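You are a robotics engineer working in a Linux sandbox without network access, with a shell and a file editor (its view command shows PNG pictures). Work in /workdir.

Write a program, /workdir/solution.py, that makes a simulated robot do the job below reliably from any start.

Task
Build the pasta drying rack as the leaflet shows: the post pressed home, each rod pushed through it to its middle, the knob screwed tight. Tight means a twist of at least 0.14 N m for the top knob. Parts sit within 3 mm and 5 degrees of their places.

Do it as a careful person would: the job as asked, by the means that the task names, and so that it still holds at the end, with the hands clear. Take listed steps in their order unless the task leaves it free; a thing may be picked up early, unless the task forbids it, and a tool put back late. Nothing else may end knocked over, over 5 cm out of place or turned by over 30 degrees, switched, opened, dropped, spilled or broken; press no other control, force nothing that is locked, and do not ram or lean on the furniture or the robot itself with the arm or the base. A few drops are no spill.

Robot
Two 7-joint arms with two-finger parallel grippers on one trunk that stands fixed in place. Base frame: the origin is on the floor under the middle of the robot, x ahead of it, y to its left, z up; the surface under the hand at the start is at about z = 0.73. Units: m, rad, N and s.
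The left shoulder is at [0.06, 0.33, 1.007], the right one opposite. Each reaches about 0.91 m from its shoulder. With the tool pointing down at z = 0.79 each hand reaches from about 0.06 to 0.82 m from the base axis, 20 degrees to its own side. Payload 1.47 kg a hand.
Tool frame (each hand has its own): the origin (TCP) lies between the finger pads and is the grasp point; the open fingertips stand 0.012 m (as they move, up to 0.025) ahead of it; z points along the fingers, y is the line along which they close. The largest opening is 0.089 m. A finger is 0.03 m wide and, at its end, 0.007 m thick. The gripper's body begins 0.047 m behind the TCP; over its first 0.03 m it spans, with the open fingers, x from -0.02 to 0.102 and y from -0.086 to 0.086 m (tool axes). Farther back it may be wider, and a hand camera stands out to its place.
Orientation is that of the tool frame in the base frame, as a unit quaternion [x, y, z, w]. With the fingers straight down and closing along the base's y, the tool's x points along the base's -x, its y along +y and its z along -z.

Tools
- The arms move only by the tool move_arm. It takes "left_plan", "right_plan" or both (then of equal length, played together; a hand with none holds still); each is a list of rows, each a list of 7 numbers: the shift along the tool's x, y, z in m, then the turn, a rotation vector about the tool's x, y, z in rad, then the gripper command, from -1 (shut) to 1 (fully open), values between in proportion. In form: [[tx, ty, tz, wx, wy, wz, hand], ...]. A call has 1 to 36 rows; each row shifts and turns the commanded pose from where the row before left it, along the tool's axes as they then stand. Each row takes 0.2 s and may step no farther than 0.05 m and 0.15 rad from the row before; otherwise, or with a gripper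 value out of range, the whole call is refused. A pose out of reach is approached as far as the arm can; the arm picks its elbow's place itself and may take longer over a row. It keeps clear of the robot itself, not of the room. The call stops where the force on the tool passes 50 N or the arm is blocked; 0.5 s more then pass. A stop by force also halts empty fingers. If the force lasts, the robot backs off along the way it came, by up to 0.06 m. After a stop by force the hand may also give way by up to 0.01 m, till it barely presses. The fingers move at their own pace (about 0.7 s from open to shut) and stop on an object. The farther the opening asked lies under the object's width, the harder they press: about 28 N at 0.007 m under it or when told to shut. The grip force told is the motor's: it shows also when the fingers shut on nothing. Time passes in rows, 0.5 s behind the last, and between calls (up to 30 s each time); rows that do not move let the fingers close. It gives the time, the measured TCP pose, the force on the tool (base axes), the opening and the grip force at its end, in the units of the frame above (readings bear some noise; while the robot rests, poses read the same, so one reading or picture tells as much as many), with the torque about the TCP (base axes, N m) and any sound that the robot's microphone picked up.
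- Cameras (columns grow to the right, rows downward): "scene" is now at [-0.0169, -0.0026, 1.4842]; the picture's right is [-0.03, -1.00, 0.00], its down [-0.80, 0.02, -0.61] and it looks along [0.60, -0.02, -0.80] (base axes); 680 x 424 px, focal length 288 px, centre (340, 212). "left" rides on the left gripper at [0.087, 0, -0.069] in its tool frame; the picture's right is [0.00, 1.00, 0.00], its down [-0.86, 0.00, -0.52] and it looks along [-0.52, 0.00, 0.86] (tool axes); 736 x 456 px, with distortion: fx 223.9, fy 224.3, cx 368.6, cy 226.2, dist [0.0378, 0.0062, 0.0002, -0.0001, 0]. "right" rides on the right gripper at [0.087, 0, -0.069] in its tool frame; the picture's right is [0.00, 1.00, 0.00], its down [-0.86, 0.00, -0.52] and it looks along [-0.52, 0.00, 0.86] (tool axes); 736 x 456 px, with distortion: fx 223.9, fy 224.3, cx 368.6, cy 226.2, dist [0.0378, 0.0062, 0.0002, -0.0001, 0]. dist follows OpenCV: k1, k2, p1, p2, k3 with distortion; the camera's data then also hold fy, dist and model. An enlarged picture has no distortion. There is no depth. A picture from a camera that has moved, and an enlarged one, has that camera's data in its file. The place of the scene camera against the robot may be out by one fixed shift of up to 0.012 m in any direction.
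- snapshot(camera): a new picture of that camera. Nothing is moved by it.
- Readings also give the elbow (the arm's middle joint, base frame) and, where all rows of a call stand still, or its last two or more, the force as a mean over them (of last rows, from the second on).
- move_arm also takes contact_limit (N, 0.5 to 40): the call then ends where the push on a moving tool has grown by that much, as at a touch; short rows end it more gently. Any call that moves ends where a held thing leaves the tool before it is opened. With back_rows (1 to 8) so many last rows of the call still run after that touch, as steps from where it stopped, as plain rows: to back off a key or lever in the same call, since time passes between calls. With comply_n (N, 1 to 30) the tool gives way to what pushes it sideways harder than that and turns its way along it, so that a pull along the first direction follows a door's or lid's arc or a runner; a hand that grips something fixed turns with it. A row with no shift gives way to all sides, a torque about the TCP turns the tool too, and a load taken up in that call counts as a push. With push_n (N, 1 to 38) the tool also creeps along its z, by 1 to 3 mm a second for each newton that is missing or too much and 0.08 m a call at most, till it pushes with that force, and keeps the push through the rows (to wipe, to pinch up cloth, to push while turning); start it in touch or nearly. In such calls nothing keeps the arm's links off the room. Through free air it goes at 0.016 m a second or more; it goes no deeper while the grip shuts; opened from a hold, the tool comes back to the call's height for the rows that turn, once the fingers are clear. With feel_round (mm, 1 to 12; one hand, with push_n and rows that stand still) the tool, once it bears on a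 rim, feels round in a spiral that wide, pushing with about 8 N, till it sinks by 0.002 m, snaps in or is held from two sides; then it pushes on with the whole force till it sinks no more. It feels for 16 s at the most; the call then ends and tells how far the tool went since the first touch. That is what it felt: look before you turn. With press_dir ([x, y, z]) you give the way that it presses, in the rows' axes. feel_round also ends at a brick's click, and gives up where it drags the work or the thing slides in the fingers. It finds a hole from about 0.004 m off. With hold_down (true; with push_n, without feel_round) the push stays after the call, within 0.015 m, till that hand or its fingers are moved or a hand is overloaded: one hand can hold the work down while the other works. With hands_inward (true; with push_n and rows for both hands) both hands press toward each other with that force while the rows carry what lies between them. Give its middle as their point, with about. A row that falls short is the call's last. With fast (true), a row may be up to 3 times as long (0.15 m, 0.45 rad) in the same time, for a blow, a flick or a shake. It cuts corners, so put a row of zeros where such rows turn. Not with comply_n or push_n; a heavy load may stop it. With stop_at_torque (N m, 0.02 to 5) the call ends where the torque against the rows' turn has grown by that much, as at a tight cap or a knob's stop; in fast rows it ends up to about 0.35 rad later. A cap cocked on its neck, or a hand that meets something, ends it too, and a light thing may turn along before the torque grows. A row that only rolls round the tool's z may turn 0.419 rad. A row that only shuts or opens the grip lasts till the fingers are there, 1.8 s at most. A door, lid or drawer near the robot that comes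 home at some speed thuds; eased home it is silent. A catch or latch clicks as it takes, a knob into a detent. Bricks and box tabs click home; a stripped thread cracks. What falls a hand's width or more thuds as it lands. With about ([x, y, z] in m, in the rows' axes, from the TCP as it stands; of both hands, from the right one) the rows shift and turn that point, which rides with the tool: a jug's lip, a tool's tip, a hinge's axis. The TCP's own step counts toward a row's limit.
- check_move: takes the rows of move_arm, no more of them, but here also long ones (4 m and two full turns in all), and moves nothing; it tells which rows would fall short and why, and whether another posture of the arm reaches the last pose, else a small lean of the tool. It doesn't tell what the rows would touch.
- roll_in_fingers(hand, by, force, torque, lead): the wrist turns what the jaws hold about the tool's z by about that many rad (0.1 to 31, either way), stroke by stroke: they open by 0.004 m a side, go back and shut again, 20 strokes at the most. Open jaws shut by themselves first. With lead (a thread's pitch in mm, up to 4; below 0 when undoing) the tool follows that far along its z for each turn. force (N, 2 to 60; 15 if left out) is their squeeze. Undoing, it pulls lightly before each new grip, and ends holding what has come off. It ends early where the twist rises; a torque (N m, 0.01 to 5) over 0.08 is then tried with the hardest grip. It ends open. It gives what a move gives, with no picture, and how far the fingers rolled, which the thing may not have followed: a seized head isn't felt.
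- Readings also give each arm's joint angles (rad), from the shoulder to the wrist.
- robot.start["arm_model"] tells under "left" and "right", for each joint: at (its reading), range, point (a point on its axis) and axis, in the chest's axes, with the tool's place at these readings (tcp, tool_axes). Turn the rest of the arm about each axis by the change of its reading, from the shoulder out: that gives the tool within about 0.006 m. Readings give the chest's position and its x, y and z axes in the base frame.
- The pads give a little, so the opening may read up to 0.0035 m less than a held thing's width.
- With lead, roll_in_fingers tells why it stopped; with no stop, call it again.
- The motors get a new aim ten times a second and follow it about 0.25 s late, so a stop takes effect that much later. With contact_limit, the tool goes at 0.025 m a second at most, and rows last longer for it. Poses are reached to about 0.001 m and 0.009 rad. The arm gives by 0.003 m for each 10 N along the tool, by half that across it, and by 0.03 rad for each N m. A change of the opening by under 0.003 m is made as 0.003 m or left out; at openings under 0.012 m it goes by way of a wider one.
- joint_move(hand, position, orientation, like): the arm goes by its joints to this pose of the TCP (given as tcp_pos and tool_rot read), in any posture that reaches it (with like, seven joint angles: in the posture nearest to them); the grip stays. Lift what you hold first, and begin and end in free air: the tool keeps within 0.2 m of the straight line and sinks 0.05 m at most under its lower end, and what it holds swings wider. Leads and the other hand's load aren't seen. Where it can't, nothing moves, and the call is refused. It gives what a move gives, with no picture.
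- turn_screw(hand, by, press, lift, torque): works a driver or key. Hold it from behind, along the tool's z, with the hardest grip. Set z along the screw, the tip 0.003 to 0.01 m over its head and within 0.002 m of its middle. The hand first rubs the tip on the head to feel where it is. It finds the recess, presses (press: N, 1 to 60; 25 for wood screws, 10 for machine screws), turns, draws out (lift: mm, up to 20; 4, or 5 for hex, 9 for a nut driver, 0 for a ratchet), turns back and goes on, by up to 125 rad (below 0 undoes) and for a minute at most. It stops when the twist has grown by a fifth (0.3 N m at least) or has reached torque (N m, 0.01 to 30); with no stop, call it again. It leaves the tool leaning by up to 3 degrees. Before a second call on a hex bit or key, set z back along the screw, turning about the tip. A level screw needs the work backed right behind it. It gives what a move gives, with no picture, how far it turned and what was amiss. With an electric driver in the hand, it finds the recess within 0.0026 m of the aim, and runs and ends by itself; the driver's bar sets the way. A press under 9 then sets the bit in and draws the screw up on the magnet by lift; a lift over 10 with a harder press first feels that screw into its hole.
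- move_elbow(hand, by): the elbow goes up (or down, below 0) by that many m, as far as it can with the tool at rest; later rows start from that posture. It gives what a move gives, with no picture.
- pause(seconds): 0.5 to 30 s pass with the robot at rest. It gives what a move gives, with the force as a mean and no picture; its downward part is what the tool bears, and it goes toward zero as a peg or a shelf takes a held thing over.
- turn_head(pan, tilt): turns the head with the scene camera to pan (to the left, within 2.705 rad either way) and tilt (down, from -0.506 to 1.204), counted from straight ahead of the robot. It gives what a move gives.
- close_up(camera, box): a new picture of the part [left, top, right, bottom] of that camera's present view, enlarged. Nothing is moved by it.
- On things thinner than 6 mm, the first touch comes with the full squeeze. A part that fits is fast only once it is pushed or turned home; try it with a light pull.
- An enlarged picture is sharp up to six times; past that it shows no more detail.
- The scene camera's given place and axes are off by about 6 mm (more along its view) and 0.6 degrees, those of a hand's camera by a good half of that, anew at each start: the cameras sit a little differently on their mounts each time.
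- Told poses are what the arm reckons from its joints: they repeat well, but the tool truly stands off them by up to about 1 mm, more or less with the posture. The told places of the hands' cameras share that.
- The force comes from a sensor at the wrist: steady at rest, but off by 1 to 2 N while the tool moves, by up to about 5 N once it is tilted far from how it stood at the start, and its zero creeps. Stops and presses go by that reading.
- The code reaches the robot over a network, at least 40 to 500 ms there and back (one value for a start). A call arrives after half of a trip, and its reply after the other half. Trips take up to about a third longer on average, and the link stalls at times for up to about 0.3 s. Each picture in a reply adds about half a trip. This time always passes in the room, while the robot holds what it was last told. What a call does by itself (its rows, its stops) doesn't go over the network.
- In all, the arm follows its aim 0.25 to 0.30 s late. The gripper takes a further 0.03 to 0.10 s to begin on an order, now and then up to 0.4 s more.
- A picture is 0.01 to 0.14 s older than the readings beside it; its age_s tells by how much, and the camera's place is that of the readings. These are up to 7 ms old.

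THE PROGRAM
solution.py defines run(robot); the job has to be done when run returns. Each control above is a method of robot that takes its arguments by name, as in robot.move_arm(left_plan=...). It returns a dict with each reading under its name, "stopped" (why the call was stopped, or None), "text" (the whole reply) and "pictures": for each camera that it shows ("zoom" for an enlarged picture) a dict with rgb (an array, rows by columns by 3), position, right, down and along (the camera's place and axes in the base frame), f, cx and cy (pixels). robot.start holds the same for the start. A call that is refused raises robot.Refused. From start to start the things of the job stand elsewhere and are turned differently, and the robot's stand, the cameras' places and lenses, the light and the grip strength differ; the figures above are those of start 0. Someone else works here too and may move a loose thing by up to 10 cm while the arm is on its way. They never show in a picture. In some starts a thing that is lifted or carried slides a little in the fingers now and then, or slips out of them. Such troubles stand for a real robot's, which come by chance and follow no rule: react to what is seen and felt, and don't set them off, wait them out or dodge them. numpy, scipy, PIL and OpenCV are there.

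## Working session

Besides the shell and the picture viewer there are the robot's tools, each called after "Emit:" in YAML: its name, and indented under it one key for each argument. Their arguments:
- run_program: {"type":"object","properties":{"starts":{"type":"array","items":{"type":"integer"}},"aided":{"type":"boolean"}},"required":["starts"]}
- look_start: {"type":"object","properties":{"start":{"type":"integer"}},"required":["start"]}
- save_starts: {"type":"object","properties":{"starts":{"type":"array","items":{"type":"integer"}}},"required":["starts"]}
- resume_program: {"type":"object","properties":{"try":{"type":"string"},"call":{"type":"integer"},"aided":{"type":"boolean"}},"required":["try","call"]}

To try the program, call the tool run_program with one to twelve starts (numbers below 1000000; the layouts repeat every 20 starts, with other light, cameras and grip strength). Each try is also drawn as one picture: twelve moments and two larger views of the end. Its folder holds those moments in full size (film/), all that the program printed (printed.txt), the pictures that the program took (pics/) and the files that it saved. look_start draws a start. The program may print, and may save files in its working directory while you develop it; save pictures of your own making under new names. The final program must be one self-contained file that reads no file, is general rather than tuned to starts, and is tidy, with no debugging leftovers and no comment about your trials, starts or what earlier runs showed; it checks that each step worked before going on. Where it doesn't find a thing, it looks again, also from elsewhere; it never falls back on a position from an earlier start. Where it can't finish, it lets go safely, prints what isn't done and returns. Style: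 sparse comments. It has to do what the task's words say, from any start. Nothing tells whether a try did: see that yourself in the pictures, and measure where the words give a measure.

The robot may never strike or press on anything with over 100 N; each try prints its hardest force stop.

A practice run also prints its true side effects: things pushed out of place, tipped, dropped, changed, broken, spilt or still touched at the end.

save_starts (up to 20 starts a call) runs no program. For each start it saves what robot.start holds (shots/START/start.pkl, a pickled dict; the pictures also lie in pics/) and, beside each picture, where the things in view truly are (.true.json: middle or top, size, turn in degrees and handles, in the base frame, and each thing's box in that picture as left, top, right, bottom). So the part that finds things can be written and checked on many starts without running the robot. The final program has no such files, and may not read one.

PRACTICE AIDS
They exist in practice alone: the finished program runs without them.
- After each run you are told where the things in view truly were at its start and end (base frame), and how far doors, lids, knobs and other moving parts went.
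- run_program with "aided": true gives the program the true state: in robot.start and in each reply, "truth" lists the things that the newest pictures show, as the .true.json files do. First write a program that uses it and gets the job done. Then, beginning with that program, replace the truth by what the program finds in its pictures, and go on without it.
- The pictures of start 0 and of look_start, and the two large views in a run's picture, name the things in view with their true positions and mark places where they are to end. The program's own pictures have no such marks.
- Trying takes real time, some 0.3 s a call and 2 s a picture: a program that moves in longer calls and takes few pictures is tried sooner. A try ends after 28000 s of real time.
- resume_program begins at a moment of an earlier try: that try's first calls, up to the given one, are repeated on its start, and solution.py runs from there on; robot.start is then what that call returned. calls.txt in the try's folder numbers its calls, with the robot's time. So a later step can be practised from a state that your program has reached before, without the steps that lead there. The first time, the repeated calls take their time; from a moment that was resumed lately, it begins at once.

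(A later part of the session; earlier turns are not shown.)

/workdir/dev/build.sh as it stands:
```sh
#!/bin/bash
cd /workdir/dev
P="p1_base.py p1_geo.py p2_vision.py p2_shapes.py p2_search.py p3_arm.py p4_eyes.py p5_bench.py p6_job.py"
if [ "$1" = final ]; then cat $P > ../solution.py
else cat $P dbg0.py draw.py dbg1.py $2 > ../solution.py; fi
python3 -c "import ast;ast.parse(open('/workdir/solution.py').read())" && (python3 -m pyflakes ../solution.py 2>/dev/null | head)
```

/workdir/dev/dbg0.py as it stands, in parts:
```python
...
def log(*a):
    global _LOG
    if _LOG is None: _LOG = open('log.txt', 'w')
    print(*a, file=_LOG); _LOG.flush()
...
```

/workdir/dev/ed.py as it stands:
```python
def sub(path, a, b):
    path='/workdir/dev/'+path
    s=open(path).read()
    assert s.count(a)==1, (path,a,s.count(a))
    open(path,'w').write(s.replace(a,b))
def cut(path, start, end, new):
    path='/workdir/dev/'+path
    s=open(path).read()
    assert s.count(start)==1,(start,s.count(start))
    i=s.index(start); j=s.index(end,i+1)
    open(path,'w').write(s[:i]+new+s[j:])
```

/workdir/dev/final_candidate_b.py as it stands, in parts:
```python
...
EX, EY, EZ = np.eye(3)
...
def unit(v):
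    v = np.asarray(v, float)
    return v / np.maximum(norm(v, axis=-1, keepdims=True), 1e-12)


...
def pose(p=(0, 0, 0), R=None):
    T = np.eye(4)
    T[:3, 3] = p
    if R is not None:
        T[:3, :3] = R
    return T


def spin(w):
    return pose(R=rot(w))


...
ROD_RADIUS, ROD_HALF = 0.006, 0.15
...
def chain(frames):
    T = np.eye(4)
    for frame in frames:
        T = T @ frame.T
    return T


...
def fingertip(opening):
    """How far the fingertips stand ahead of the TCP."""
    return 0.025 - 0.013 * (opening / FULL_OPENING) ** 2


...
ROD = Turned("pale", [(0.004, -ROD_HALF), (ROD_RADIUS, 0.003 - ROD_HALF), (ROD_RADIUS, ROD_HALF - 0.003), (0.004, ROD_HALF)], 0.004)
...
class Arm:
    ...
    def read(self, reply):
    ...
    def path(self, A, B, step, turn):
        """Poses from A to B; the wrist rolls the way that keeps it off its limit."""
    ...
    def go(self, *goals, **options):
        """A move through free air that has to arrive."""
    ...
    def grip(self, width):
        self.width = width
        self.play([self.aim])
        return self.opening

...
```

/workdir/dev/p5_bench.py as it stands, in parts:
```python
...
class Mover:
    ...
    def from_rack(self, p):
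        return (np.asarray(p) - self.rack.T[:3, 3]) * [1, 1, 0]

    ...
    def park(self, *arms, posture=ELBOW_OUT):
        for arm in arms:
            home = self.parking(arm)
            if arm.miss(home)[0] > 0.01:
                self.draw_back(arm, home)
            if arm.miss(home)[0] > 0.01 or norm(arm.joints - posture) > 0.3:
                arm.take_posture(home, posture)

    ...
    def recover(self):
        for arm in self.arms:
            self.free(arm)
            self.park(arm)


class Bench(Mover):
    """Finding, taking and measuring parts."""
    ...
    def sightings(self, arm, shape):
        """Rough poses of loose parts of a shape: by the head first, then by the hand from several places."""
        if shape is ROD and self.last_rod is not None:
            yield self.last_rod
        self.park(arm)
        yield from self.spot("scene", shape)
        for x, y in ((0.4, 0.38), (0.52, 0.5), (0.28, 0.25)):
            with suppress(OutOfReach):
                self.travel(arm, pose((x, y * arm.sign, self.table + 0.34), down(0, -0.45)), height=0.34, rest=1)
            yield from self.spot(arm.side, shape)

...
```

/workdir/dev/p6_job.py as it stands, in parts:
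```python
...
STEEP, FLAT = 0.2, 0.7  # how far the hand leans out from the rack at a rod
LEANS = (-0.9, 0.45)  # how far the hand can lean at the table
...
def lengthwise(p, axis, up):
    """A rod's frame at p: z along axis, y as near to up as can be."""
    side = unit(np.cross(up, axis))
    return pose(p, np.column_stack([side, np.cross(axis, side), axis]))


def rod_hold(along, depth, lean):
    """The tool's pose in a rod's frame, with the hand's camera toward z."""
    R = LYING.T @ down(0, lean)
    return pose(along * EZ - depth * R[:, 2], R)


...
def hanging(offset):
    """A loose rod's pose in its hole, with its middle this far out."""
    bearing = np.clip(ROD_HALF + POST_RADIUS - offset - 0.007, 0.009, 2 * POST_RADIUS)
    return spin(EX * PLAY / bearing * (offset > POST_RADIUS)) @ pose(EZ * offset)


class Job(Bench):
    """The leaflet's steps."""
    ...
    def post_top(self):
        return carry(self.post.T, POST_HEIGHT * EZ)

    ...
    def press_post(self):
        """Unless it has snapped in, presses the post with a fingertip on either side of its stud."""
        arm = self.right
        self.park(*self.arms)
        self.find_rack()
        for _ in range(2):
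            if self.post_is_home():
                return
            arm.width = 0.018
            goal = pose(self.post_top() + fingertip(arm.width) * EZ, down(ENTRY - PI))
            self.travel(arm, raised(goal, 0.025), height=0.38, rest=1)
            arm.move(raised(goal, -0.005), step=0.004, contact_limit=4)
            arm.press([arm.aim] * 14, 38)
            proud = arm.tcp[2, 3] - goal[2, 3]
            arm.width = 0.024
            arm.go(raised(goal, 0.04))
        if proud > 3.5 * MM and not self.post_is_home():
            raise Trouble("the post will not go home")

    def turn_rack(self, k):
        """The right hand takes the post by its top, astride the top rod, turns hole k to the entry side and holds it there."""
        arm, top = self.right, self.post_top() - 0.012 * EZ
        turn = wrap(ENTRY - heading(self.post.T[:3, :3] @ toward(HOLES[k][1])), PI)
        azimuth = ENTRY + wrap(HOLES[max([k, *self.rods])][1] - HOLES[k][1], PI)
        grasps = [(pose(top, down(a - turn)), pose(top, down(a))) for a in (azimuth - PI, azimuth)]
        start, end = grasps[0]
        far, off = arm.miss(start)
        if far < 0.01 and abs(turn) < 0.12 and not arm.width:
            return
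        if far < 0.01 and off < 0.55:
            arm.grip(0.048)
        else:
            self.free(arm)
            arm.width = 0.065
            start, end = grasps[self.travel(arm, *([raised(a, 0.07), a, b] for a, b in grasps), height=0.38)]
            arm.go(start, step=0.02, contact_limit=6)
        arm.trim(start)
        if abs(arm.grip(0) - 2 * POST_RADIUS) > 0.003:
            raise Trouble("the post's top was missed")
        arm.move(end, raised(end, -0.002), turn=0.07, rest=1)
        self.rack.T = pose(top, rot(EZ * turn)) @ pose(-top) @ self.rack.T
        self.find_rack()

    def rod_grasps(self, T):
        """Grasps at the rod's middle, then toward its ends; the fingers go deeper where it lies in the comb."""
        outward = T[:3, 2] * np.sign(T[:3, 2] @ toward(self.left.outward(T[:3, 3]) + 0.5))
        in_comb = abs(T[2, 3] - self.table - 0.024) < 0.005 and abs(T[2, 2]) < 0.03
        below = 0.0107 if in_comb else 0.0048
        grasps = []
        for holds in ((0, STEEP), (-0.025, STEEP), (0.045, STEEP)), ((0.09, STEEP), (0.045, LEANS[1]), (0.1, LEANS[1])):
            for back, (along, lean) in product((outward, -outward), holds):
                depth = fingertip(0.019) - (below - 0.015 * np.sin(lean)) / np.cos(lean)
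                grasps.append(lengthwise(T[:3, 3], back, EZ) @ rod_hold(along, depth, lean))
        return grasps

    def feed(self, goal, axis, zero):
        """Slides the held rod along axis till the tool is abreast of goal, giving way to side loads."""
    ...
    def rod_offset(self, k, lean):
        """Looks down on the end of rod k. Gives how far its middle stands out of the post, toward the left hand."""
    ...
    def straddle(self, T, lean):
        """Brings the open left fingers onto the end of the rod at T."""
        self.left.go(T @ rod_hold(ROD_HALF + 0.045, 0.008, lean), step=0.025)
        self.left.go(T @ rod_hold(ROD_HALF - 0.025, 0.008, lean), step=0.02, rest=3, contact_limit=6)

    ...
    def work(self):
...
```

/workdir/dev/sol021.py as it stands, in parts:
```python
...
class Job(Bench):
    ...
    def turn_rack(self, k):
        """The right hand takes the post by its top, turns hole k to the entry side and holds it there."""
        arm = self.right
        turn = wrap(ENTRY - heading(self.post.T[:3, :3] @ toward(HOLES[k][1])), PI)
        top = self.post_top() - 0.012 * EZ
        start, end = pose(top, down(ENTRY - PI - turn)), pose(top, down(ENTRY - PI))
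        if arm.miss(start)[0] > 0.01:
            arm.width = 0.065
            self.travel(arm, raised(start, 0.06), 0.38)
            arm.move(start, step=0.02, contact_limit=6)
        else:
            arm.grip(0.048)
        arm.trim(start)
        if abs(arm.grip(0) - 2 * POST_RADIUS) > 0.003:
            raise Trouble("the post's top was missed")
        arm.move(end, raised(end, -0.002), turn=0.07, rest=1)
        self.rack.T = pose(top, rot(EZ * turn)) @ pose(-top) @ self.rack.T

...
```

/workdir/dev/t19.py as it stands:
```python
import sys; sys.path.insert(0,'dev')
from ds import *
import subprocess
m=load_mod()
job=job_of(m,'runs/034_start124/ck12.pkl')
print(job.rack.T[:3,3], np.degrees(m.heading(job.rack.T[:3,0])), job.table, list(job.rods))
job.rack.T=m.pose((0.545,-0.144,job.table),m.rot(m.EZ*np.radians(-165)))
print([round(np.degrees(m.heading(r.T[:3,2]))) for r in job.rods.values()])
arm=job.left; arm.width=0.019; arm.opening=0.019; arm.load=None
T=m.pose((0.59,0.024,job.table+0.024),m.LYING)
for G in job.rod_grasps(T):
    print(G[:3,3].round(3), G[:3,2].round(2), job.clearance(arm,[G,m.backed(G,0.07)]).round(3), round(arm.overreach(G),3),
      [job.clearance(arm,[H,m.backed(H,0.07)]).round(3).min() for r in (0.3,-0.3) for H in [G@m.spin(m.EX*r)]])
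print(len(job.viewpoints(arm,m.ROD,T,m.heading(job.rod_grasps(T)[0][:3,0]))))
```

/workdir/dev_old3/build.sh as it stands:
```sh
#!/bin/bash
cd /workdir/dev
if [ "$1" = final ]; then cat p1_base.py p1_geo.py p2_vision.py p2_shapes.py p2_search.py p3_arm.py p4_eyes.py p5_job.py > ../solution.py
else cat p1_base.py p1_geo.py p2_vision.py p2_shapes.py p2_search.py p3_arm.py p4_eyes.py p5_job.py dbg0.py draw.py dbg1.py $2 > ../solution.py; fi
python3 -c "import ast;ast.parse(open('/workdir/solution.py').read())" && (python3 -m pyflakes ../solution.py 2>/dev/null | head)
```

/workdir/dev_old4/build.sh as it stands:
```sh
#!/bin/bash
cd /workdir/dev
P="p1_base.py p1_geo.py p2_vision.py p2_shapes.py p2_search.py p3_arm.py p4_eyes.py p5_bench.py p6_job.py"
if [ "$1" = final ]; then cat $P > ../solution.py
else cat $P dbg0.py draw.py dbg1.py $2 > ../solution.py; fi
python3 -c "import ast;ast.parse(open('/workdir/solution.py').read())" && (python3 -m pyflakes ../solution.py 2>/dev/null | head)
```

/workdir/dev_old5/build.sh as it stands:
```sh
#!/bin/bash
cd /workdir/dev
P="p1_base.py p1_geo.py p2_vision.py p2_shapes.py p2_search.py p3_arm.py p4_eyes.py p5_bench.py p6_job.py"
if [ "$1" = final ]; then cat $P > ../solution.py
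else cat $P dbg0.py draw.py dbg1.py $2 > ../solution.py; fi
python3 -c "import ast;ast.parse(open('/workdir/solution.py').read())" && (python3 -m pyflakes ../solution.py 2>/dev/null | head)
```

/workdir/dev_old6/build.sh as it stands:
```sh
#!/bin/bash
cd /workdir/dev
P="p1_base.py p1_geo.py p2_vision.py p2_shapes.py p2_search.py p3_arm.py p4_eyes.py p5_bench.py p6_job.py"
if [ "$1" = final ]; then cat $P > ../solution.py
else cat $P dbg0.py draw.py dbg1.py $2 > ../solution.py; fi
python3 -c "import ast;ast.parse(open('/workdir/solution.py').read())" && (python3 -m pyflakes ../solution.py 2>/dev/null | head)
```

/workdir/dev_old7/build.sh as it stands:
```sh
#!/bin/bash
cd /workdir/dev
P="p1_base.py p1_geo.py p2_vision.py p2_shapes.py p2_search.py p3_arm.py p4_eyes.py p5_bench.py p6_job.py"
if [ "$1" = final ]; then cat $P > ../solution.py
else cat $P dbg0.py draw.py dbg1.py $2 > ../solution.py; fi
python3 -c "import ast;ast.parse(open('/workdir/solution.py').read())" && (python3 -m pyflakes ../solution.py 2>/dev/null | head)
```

Emit:
run_program:
  starts: [7]
  aided: true

```text
start 7: the program ran to its end; ended at 52 s after 186 calls; force stops 0; side effects: none; picture: runs/036_start7/film.png
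truly, at the start (base frame, m): lower rack foot middle [0.52, -0.096, 0.745], turned -89.0 degrees; notched cross foot middle [0.516, -0.421, 0.753], turned -90.0 degrees; drying rod middle [0.49, 0.364, 0.754], turned 0.0 degrees; drying rod middle [0.49, 0.334, 0.754], turned 0.0 degrees; drying rod middle [0.49, 0.304, 0.754], turned 0.0 degrees; drying rod middle [0.49, 0.274, 0.754], turned 0.0 degrees; drying rod middle [0.49, 0.244, 0.754], turned 0.0 degrees; drying rod middle [0.49, 0.214, 0.754], turned 0.0 degrees; drying rod middle [0.49, 0.186, 0.754], turned 0.0 degrees; drying rod middle [0.49, 0.154, 0.754], turned 0.0 degrees; drying rod middle [0.49, 0.124, 0.754], turned 0.0 degrees; drilled post middle [0.479, -0.328, 0.762], turned -90.0 degrees; top knob middle [0.349, -0.452, 0.753], turned -105.0 degrees; post board middle [0.476, -0.366, 0.744], turned -90.0 degrees; rod board middle [0.49, 0.245, 0.741], turned -90.0 degrees; pasta rack leaflet middle [0.854, -0.044, 0.863], turned -91.0 degrees
truly, at the end (base frame, m): lower rack foot middle [0.52, -0.096, 0.745], turned -89.0 degrees; notched cross foot middle [0.516, -0.421, 0.753], turned -90.0 degrees; drying rod middle [0.49, 0.364, 0.754], turned 0.0 degrees; drying rod middle [0.49, 0.334, 0.754], turned 0.0 degrees; drying rod middle [0.49, 0.304, 0.754], turned 0.0 degrees; drying rod middle [0.49, 0.274, 0.754], turned 0.0 degrees; drying rod middle [0.49, 0.244, 0.754], turned 0.0 degrees; drying rod middle [0.49, 0.214, 0.754], turned 0.0 degrees; drying rod middle [0.49, 0.186, 0.754], turned 0.0 degrees; drying rod middle [0.49, 0.154, 0.754], turned 0.0 degrees; drying rod middle [0.49, 0.124, 0.754], turned 0.0 degrees; drilled post middle [0.479, -0.328, 0.762],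 turned -90.0 degrees; top knob middle [0.349, -0.452, 0.753], turned -105.0 degrees; post board middle [0.476, -0.366, 0.744], turned -90.0 degrees; rod board middle [0.49, 0.245, 0.741], turned -90.0 degrees
```

```bash
cd /workdir; grep RES runs/036_start7/log.txt | sed 's/short: //g; s/(1 is at the shoulder)//g; s/, /,/g; s/  */ /g; s/another posture.*pos[^)]*/AP/g' | awk '($5==0 || $5==12)' | cut -c1-210 | head -62
```

```text
RES 0.471 -0.064 0 0 [([0.051,0.04,-0.017],'ok'),([0.051,0.04,-0.019],'ok')]
RES 0.471 -0.064 0 12 [([0.051,0.04,-0.017],'row 8,9 (row 8: joint 7 at its end ; short by 0.024 m and 0.122 rad; another pos'),([0.051,0.04,-0.019],'row 8 (row 8: joint 2,7 at its end ; short by 0.009 m and 0.
RES 0.471 -0.064 1 0 [([0.051,0.04,-0.017],'ok'),([0.051,0.04,-0.019],'ok')]
RES 0.471 -0.064 1 12 [([0.051,0.04,-0.017],'row 8,9 (row 8: joint 7 at its end ; short by 0.024 m and 0.105 rad; another pos'),([0.051,0.04,-0.019],'row 8 (row 8: joint 2,7 at its end ; short by 0.006 m and 0.
RES 0.471 -0.064 3 0 [([0.051,0.04,-0.017],'ok'),([0.051,0.04,-0.019],'ok')]
RES 0.471 -0.064 3 12 [([0.051,0.04,-0.017],'row 8,9 (row 8: joint 2,7 at its end ; short by 0.015 m and 0.07 rad; another p'),([0.051,0.04,-0.019],'ok')]
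RES 0.471 -0.064 5 0 [([0.051,0.04,-0.017],'ok'),([0.051,0.04,-0.019],'ok')]
RES 0.471 -0.064 5 12 [([0.051,0.04,-0.017],'row 7 (row 7: joint 2,7 at its end ; short by 0.008 m and 0.035 rad; another pos'),([0.051,0.04,-0.019],'ok')]
RES 0.471 -0.064 7 0 [([0.051,0.04,-0.017],'ok'),([0.051,0.04,-0.019],'ok')]
RES 0.471 -0.064 7 12 [([0.051,0.04,-0.017],'ok'),([0.051,0.04,-0.019],'ok')]
RES 0.45 0.03 0 0 [([0.051,0.04,-0.017],'ok'),([0.051,0.04,-0.019],'ok')]
RES 0.45 0.03 0 12 [([0.051,0.04,-0.017],'ok'),([0.051,0.04,-0.019],'ok')]
RES 0.45 0.03 1 0 [([0.051,0.04,-0.017],'ok'),([0.051,0.04,-0.019],'ok')]
RES 0.45 0.03 1 12 [([0.051,0.04,-0.017],'ok'),([0.051,0.04,-0.019],'ok')]
RES 0.45 0.03 3 0 [([0.051,0.04,-0.017],'ok'),([0.051,0.04,-0.019],'ok')]
RES 0.45 0.03 3 12 [([0.051,0.04,-0.017],'ok'),([0.051,0.04,-0.019],'ok')]
RES 0.45 0.03 5 0 [([0.051,0.04,-0.017],'ok'),([0.051,0.04,-0.019],'ok')]
RES 0.45 0.03 5 12 [([0.051,0.04,-0.017],'ok'),([0.051,0.04,-0.019],'ok')]
RES 0.45 0.03 7 0 [([0.051,0.04,-0.017],'ok'),([0.051,0.04,-0.019],'ok')]
RES 0.45 0.03 7 12 [([0.051,0.04,-0.017],'ok'),([0.051,0.04,-0.019],'ok')]
RES 0.526 0.03 0 0 [([0.051,0.04,-0.017],'ok'),([0.051,0.04,-0.019],'ok')]
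RES 0.526 0.03 0 12 [([0.051,0.04,-0.017],'ok'),([0.051,0.04,-0.019],'ok')]
RES 0.526 0.03 1 0 [([0.051,0.04,-0.017],'ok'),([0.051,0.04,-0.019],'ok')]
RES 0.526 0.03 1 12 [([0.051,0.04,-0.017],'ok'),([0.051,0.04,-0.019],'ok')]
RES 0.526 0.03 3 0 [([0.051,0.04,-0.017],'ok'),([0.051,0.04,-0.019],'ok')]
RES 0.526 0.03 3 12 [([0.051,0.04,-0.017],'ok'),([0.051,0.04,-0.019],'ok')]
RES 0.526 0.03 5 0 [([0.051,0.04,-0.017],'ok'),([0.051,0.04,-0.019],'ok')]
RES 0.526 0.03 5 12 [([0.051,0.04,-0.017],'ok'),([0.051,0.04,-0.019],'ok')]
RES 0.526 0.03 7 0 [([0.051,0.04,-0.017],'ok'),([0.051,0.04,-0.019],'ok')]
RES 0.526 0.03 7 12 [([0.051,0.04,-0.017],'ok'),([0.051,0.04,-0.019],'ok')]
RES 0.492 -0.113 0 0 [([0.051,0.04,-0.017],'ok'),([0.051,0.04,-0.019],'ok')]
RES 0.492 -0.113 0 12 [([0.051,0.04,-0.017],'row 8 (row 8: joint 7 at its end ; short by 0.008 m and 0.035 rad; another postur'),([0.051,0.04,-0.019],'ok')]
RES 0.492 -0.113 1 0 [([0.051,0.04,-0.017],'ok'),([0.051,0.04,-0.019],'ok')]
RES 0.492 -0.113 1 12 [([0.051,0.04,-0.017],'row 8 (row 8: joint 7 at its end ; short by 0.008 m and 0.035 rad; another postur'),([0.051,0.04,-0.019],'ok')]
RES 0.492 -0.113 3 0 [([0.051,0.04,-0.017],'ok'),([0.051,0.04,-0.019],'ok')]
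RES 0.492 -0.113 3 12 [([0.051,0.04,-0.017],'row 8 (row 8: joint 7 at its end ; short by 0.005 m and 0.017 rad; another postur'),([0.051,0.04,-0.019],'ok')]
RES 0.492 -0.113 5 0 [([0.051,0.04,-0.017],'ok'),([0.051,0.04,-0.019],'ok')]
RES 0.492 -0.113 5 12 [([0.051,0.04,-0.017],'ok'),([0.051,0.04,-0.019],'ok')]
RES 0.492 -0.113 7 0 [([0.051,0.04,-0.017],'ok'),([0.051,0.04,-0.019],'ok')]
RES 0.492 -0.113 7 12 [([0.051,0.04,-0.017],'ok'),([0.051,0.04,-0.019],'ok')]
RES 0.603 -0.13 0 0 [([0.051,0.04,-0.017],'ok'),([0.051,0.04,-0.019],'ok')]
RES 0.603 -0.13 0 12 [([0.051,0.04,-0.017],'row 8,9 (row 8: joint 7 at its end ; short by 0.031 m and 0.14 rad; another post'),([0.051,0.04,-0.019],'row 8,9 (row 8: joint 7 at its end ; short by 0.026 m and 0.1
RES 0.603 -0.13 1 0 [([0.051,0.04,-0.017],'ok'),([0.051,0.04,-0.019],'ok')]
RES 0.603 -0.13 1 12 [([0.051,0.04,-0.017],'row 8,9 (row 8: joint 7 at its end ; short by 0.03 m and 0.122 rad; another post'),([0.051,0.04,-0.019],'row 8,9 (row 8: joint 7 at its end ; short by 0.026 m and 0.1
RES 0.603 -0.13 3 0 [([0.051,0.04,-0.017],'ok'),([0.051,0.04,-0.019],'ok')]
RES 0.603 -0.13 3 12 [([0.051,0.04,-0.017],'row 8,9 (row 8: joint 7 at its end ; short by 0.028 m and 0.122 rad; another pos'),([0.051,0.04,-0.019],'row 8,9 (row 8: joint 7 at its end ; short by 0.024 m and 0.1
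RES 0.603 -0.13 5 0 [([0.051,0.04,-0.017],'ok'),([0.051,0.04,-0.019],'ok')]
RES 0.603 -0.13 5 12 [([0.051,0.04,-0.017],'row 7,8 (row 7: joint 7 at its end ; short by 0.027 m and 0.122 rad; another pos'),([0.051,0.04,-0.019],'row 7,8 (row 7: joint 7 at its end ; short by 0.023 m and 0.1
RES 0.603 -0.13 7 0 [([0.051,0.04,-0.017],'ok'),([0.051,0.04,-0.019],'ok')]
RES 0.603 -0.13 7 12 [([0.051,0.04,-0.017],'row 7,8 (row 7: joint 7 at its end ; short by 0.025 m and 0.105 rad; another pos'),([0.051,0.04,-0.019],'row 7,8 (row 7: joint 7 at its end ; short by 0.021 m and 0.0
RES 0.57 -0.025 0 0 [([0.051,0.04,-0.017],'ok'),([0.051,0.04,-0.019],'ok')]
RES 0.57 -0.025 0 12 [([0.051,0.04,-0.017],'ok'),([0.051,0.04,-0.019],'ok')]
RES 0.57 -0.025 1 0 [([0.051,0.04,-0.017],'ok'),([0.051,0.04,-0.019],'ok')]
RES 0.57 -0.025 1 12 [([0.051,0.04,-0.017],'ok'),([0.051,0.04,-0.019],'ok')]
RES 0.57 -0.025 3 0 [([0.051,0.04,-0.017],'ok'),([0.051,0.04,-0.019],'ok')]
RES 0.57 -0.025 3 12 [([0.051,0.04,-0.017],'ok'),([0.051,0.04,-0.019],'ok')]
RES 0.57 -0.025 5 0 [([0.051,0.04,-0.017],'ok'),([0.051,0.04,-0.019],'ok')]
RES 0.57 -0.025 5 12 [([0.051,0.04,-0.017],'ok'),([0.051,0.04,-0.019],'ok')]
RES 0.57 -0.025 7 0 [([0.051,0.04,-0.017],'ok'),([0.051,0.04,-0.019],'ok')]
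RES 0.57 -0.025 7 12 [([0.051,0.04,-0.017],'ok'),([0.051,0.04,-0.019],'ok')]
```

```bash
cd /workdir; python3 - <<'E'
import sys
sys.path.insert(0,'dev')
from ed import sub
sub('p5_bench.py','''        if shape is ROD and self.last_rod is not None:
            yield self.last_rod
''','''        if shape is ROD and self.last_rod is not None:  # its neighbour on the rack's side has to go before the rack overhangs it
            yield pose(-0.008 * unit(self.from_rack(self.last_rod[:3, 3]))) @ self.last_rod
''')
sub('p6_job.py','''        """Grasps at the rod's middle, then toward its ends; the fingers go deeper where it lies in the comb."""
''','''        """Grasps at the rod's middle, then toward its ends, then from the side; the fingers go deeper where it lies in the comb."""
''')
sub('p6_job.py','''        for holds in ((0, STEEP), (-0.025, STEEP), (0.045, STEEP)), ((0.09, STEEP), (0.045, LEANS[1]), (0.1, LEANS[1])):
            for back, (along, lean) in product((outward, -outward), holds):
                depth = fingertip(0.019) - (below - 0.015 * np.sin(lean)) / np.cos(lean)
                grasps.append(lengthwise(T[:3, 3], back, EZ) @ rod_hold(along, depth, lean))
''','''        for holds in (((0, STEEP, 0), (-0.025, STEEP, 0), (0.045, STEEP, 0)),
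                      ((0.09, STEEP, 0), (0.045, LEANS[1], 0), (0.1, LEANS[1], 0)),
                      tuple(product((0, 0.045), [STEEP], (0.2, -0.2, 0.35, -0.35)))):
            for back, (along, lean, side) in product((outward, -outward), holds):
                depth = fingertip(0.019) - (below - 0.015 * (np.sin(lean) + abs(side))) / np.cos(lean)
                grasps.append(lengthwise(T[:3, 3], back, EZ) @ spin(EZ * side) @ rod_hold(along, depth, lean))
''')
s=open('dev/p6_job.py').read()
a=s.index('        arm, top = self.right, self.post_top() - 0.012 * EZ\n'); b=s.index('    def rod_grasps')
body=s[a:b].rstrip('\n').split('\n')
body[0]='        top = self.post_top() - 0.012 * EZ'
new='        arm = self.right\n        for _ in range(3):  # the post may slide in the fingers\n'+'\n'.join('    '+l for l in body)+'\n\n'
new=new.replace('abs(turn) < 0.12','abs(turn) < 0.08')
open('dev/p6_job.py','w').write(s[:a]+new+s[b:])
print(new)
E
cat dev/x7.py; dev/build.sh dev; python3 dev/t19.py
```

```text
        arm = self.right
        for _ in range(3):  # the post may slide in the fingers
            top = self.post_top() - 0.012 * EZ
            turn = wrap(ENTRY - heading(self.post.T[:3, :3] @ toward(HOLES[k][1])), PI)
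            azimuth = ENTRY + wrap(HOLES[max([k, *self.rods])][1] - HOLES[k][1], PI)
            grasps = [(pose(top, down(a - turn)), pose(top, down(a))) for a in (azimuth - PI, azimuth)]
            start, end = grasps[0]
            far, off = arm.miss(start)
            if far < 0.01 and abs(turn) < 0.08 and not arm.width:
                return
            if far < 0.01 and off < 0.55:
                arm.grip(0.048)
            else:
                self.free(arm)
                arm.width = 0.065
                start, end = grasps[self.travel(arm, *([raised(a, 0.07), a, b] for a, b in grasps), height=0.38)]
                arm.go(start, step=0.02, contact_limit=6)
            arm.trim(start)
            if abs(arm.grip(0) - 2 * POST_RADIUS) > 0.003:
                raise Trouble("the post's top was missed")
            arm.move(end, raised(end, -0.002), turn=0.07, rest=1)
            self.rack.T = pose(top, rot(EZ * turn)) @ pose(-top) @ self.rack.T
            self.find_rack()


# practice harness: three rods only, and the program's own hand lets parts fall on the way, to exercise the recovery
def _run(robot):
    job = Job(robot)
    HOLES[:] = [HOLES[0], HOLES[4], HOLES[8]]
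    rs = np.random.RandomState(int(abs(robot.start['left_tcp_pos'][0] * 1e4 + robot.start['pictures']['scene']['rgb'].sum())) % 100000)
    todo = {ROD: [0, 1, 1], CROSS: [1], POST: [rs.rand() < 0.5], LOWER: [rs.rand() < 0.25], KNOB: [1]}
    left = {ROD: 3, CROSS: 1, POST: int(rs.rand() < 0.5), LOWER: int(rs.rand() < 0.25), KNOB: 1}
    last = [None]
    _go = Arm.go
    def go(self, *goals, **o):
        if self.load and o.get('step') == 0.025 and left[self.load.shape] and (self.load.shape is not ROD or job.rods):
            s = self.load.shape
            if s is ROD and left[s] == 1 and len(job.rods) < 2: return _go(self, *goals, **o)
            P = self.trace(goals, 0.025, o.get('turn', 0.14))
            if len(P) > 3:
                left[s] -= 1
                n = min(rs.randint(4, 23 if s is ROD else 14), len(P))
                self.play(P[:n])
                log('  TEST DROP', NAMES[s], n, self.tcp[:3, 3])
                self.grip(self.opening + 0.012); self.grip(0)
                raise Trouble(f'test drop {NAMES[s]} row {n} at {self.tcp[:3, 3].round(2)}')
        return _go(self, *goals, **o)
    Arm.go = go
    job.work()
[ 0.54   -0.1535  0.7294] -141.99764843482959 0.7296233773081157 [0, 1, 2, 3, 4, 5, 6, 7]
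[-65, -45, -25, -5, 15, 35, 55, 75]
[0.593 0.024 0.77 ] [-0.2   0.   -0.98] [-0.014 -0.001] -0.052 [np.float64(-0.057), np.float64(0.051)]
[0.568 0.024 0.77 ] [-0.2   0.   -0.98] [-0.019 -0.01 ] -0.074 [np.float64(-0.059), np.float64(0.041)]
[0.638 0.024 0.77 ] [-0.2   0.   -0.98] [-0.004  0.022] -0.012 [np.float64(-0.055), np.float64(0.058)]
[0.587 0.024 0.77 ] [ 0.2   0.   -0.98] [-0.013 -0.002] -0.143 [np.float64(0.043), np.float64(-0.03)]
[0.612 0.024 0.77 ] [ 0.2   0.   -0.98] [-0.029 -0.021] -0.122 [np.float64(0.038), np.float64(-0.041)]
[0.542 0.024 0.77 ] [ 0.2   0.   -0.98] [-0.005  0.003] -0.18 [np.float64(0.014), np.float64(-0.025)]
[0.683 0.024 0.77 ] [-0.2   0.   -0.98] [0.014 0.049] 0.029 [np.float64(-0.039), np.float64(0.072)]
[0.644 0.024 0.771] [-0.43  0.   -0.9 ] [0.02  0.052] 0.046 [np.float64(-0.023), np.float64(0.079)]
[0.699 0.024 0.771] [-0.43  0.   -0.9 ] [0.048 0.085] 0.096 [np.float64(-0.001), np.float64(0.097)]
[0.497 0.024 0.77 ] [ 0.2   0.   -0.98] [-0.018 -0.013] -0.216 [np.float64(-0.0), np.float64(-0.04)]
[0.536 0.024 0.771] [ 0.43  0.   -0.9 ] [-0.017 -0.024] -0.231 [np.float64(0.004), np.float64(-0.053)]
[0.481 0.024 0.771] [ 0.43  0.   -0.9 ] [0.007 0.008] -0.271 [np.float64(0.019), np.float64(-0.02)]
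[0.594 0.02  0.772] [-0.2   0.19 -0.96] [-0.054 -0.035] -0.026 [np.float64(-0.053), np.float64(0.006)]
[0.594 0.028 0.772] [-0.2  -0.19 -0.96] [0.035 0.043] -0.074 [np.float64(-0.034), np.float64(0.062)]
[0.594 0.017 0.774] [-0.2   0.34 -0.92] [-0.059 -0.031] -0.005 [np.float64(-0.054), np.float64(-0.03)]
[0.594 0.031 0.774] [-0.2  -0.34 -0.92] [0.064 0.066] -0.088 [np.float64(0.003), np.float64(0.066)]
[0.639 0.02  0.772] [-0.2   0.19 -0.96] [-0.036 -0.008] 0.013 [np.float64(-0.058), np.float64(0.013)]
[0.639 0.028 0.772] [-0.2  -0.19 -0.96] [0.04  0.054] -0.033 [np.float64(-0.021), np.float64(0.093)]
[0.639 0.017 0.774] [-0.2   0.34 -0.92] [-0.068 -0.027] 0.033 [np.float64(-0.059), np.float64(-0.018)]
[0.639 0.031 0.774] [-0.2  -0.34 -0.92] [0.073 0.074] -0.046 [np.float64(0.01), np.float64(0.1)]
[0.586 0.028 0.772] [ 0.2  -0.19 -0.96] [0.026 0.03 ] -0.17 [np.float64(0.058), np.float64(-0.022)]
[0.586 0.02  0.772] [ 0.2   0.19 -0.96] [-0.026 -0.022] -0.114 [np.float64(-0.0), np.float64(-0.053)]
[0.586 0.031 0.774] [ 0.2  -0.34 -0.92] [0.05  0.051] -0.187 [np.float64(0.061), np.float64(-0.003)]
[0.586 0.017 0.774] [ 0.2   0.34 -0.92] [-0.029 -0.024] -0.09 [np.float64(-0.022), np.float64(-0.06)]
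[0.541 0.028 0.772] [ 0.2  -0.19 -0.96] [0.009 0.019] -0.209 [np.float64(0.03), np.float64(-0.01)]
[0.541 0.02  0.772] [ 0.2   0.19 -0.96] [-0.021 -0.01 ] -0.149 [np.float64(0.0), np.float64(-0.039)]
[0.541 0.031 0.774] [ 0.2  -0.34 -0.92] [0.02  0.037] -0.228 [np.float64(0.038), np.float64(0.005)]
[0.541 0.017 0.774] [ 0.2   0.34 -0.92] [-0.031 -0.017] -0.124 [np.float64(-0.012), np.float64(-0.045)]
8
```

```bash
cd /workdir; cat > dev/x10.py <<'E'

# practice harness: the rod nearest the rack is passed over at first; two finished rods are pushed off centre and repaired
def _run(robot):
    job = Job(robot)
    rs = np.random.RandomState(int(abs(robot.start['left_tcp_pos'][0] * 1e4 + robot.start['pictures']['scene']['rgb'].sum())) % 100000)
    last = rs.rand() < 0.75
    print('harness: nearest rod', 'last' if last else 'passed over once')
    _spot = Bench.spot
    def spot(self, camera, shape):
        found = _spot(self, camera, shape)
        if shape is ROD and len(self.rods) < 8 and (last or not self.rods):
            found = sorted([T for T in found if abs(T[0, 2]) > 0.99], key=lambda T: norm(self.from_rack(T[:3, 3])))
            return found[1:] or found
        return found
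    Bench.spot = spot
    _sightings = Bench.sightings
    def sightings(self, arm, shape):
        if last and shape is ROD and self.last_rod is not None:
            self.last_rod = pose(0.016 * unit(self.from_rack(self.last_rod[:3, 3]))) @ self.last_rod
        return _sightings(self, arm, shape)
    Bench.sightings = sightings
    todo = [int(rs.randint(0, 3)), int(rs.randint(3, 8))]
    print('harness: shifts', todo)
    _check = Job.check_rods
    def check(self):
        while todo:
            k = todo.pop(0)
            log('  TEST SHIFT', k)
            self.recover(); self.turn_rack(k)
            arm, rod = self.left, self.rods[k]
            offset = self.rod_offset(k, FLAT)
            axis = chain(rod.frames[:2])
            self.straddle(axis @ hanging(offset), FLAT)
            zero = arm.force
            arm.grip(0)
            self.feed(pose(axis[:3, 2] * rs.choice([-0.004, 0.004])) @ arm.tcp, axis[:3, 2], zero)
            arm.grip(0.028)
            arm.go(rod.T @ rod_hold(ROD_HALF + 0.045, 0.008, FLAT), step=0.025)
            self.park(arm)
            if not todo: self.turn_rack(8)
        _check(self)
    Job.check_rods = check
    job.work()
E
dev/build.sh dev x10.py
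```

```text
(no output)
```

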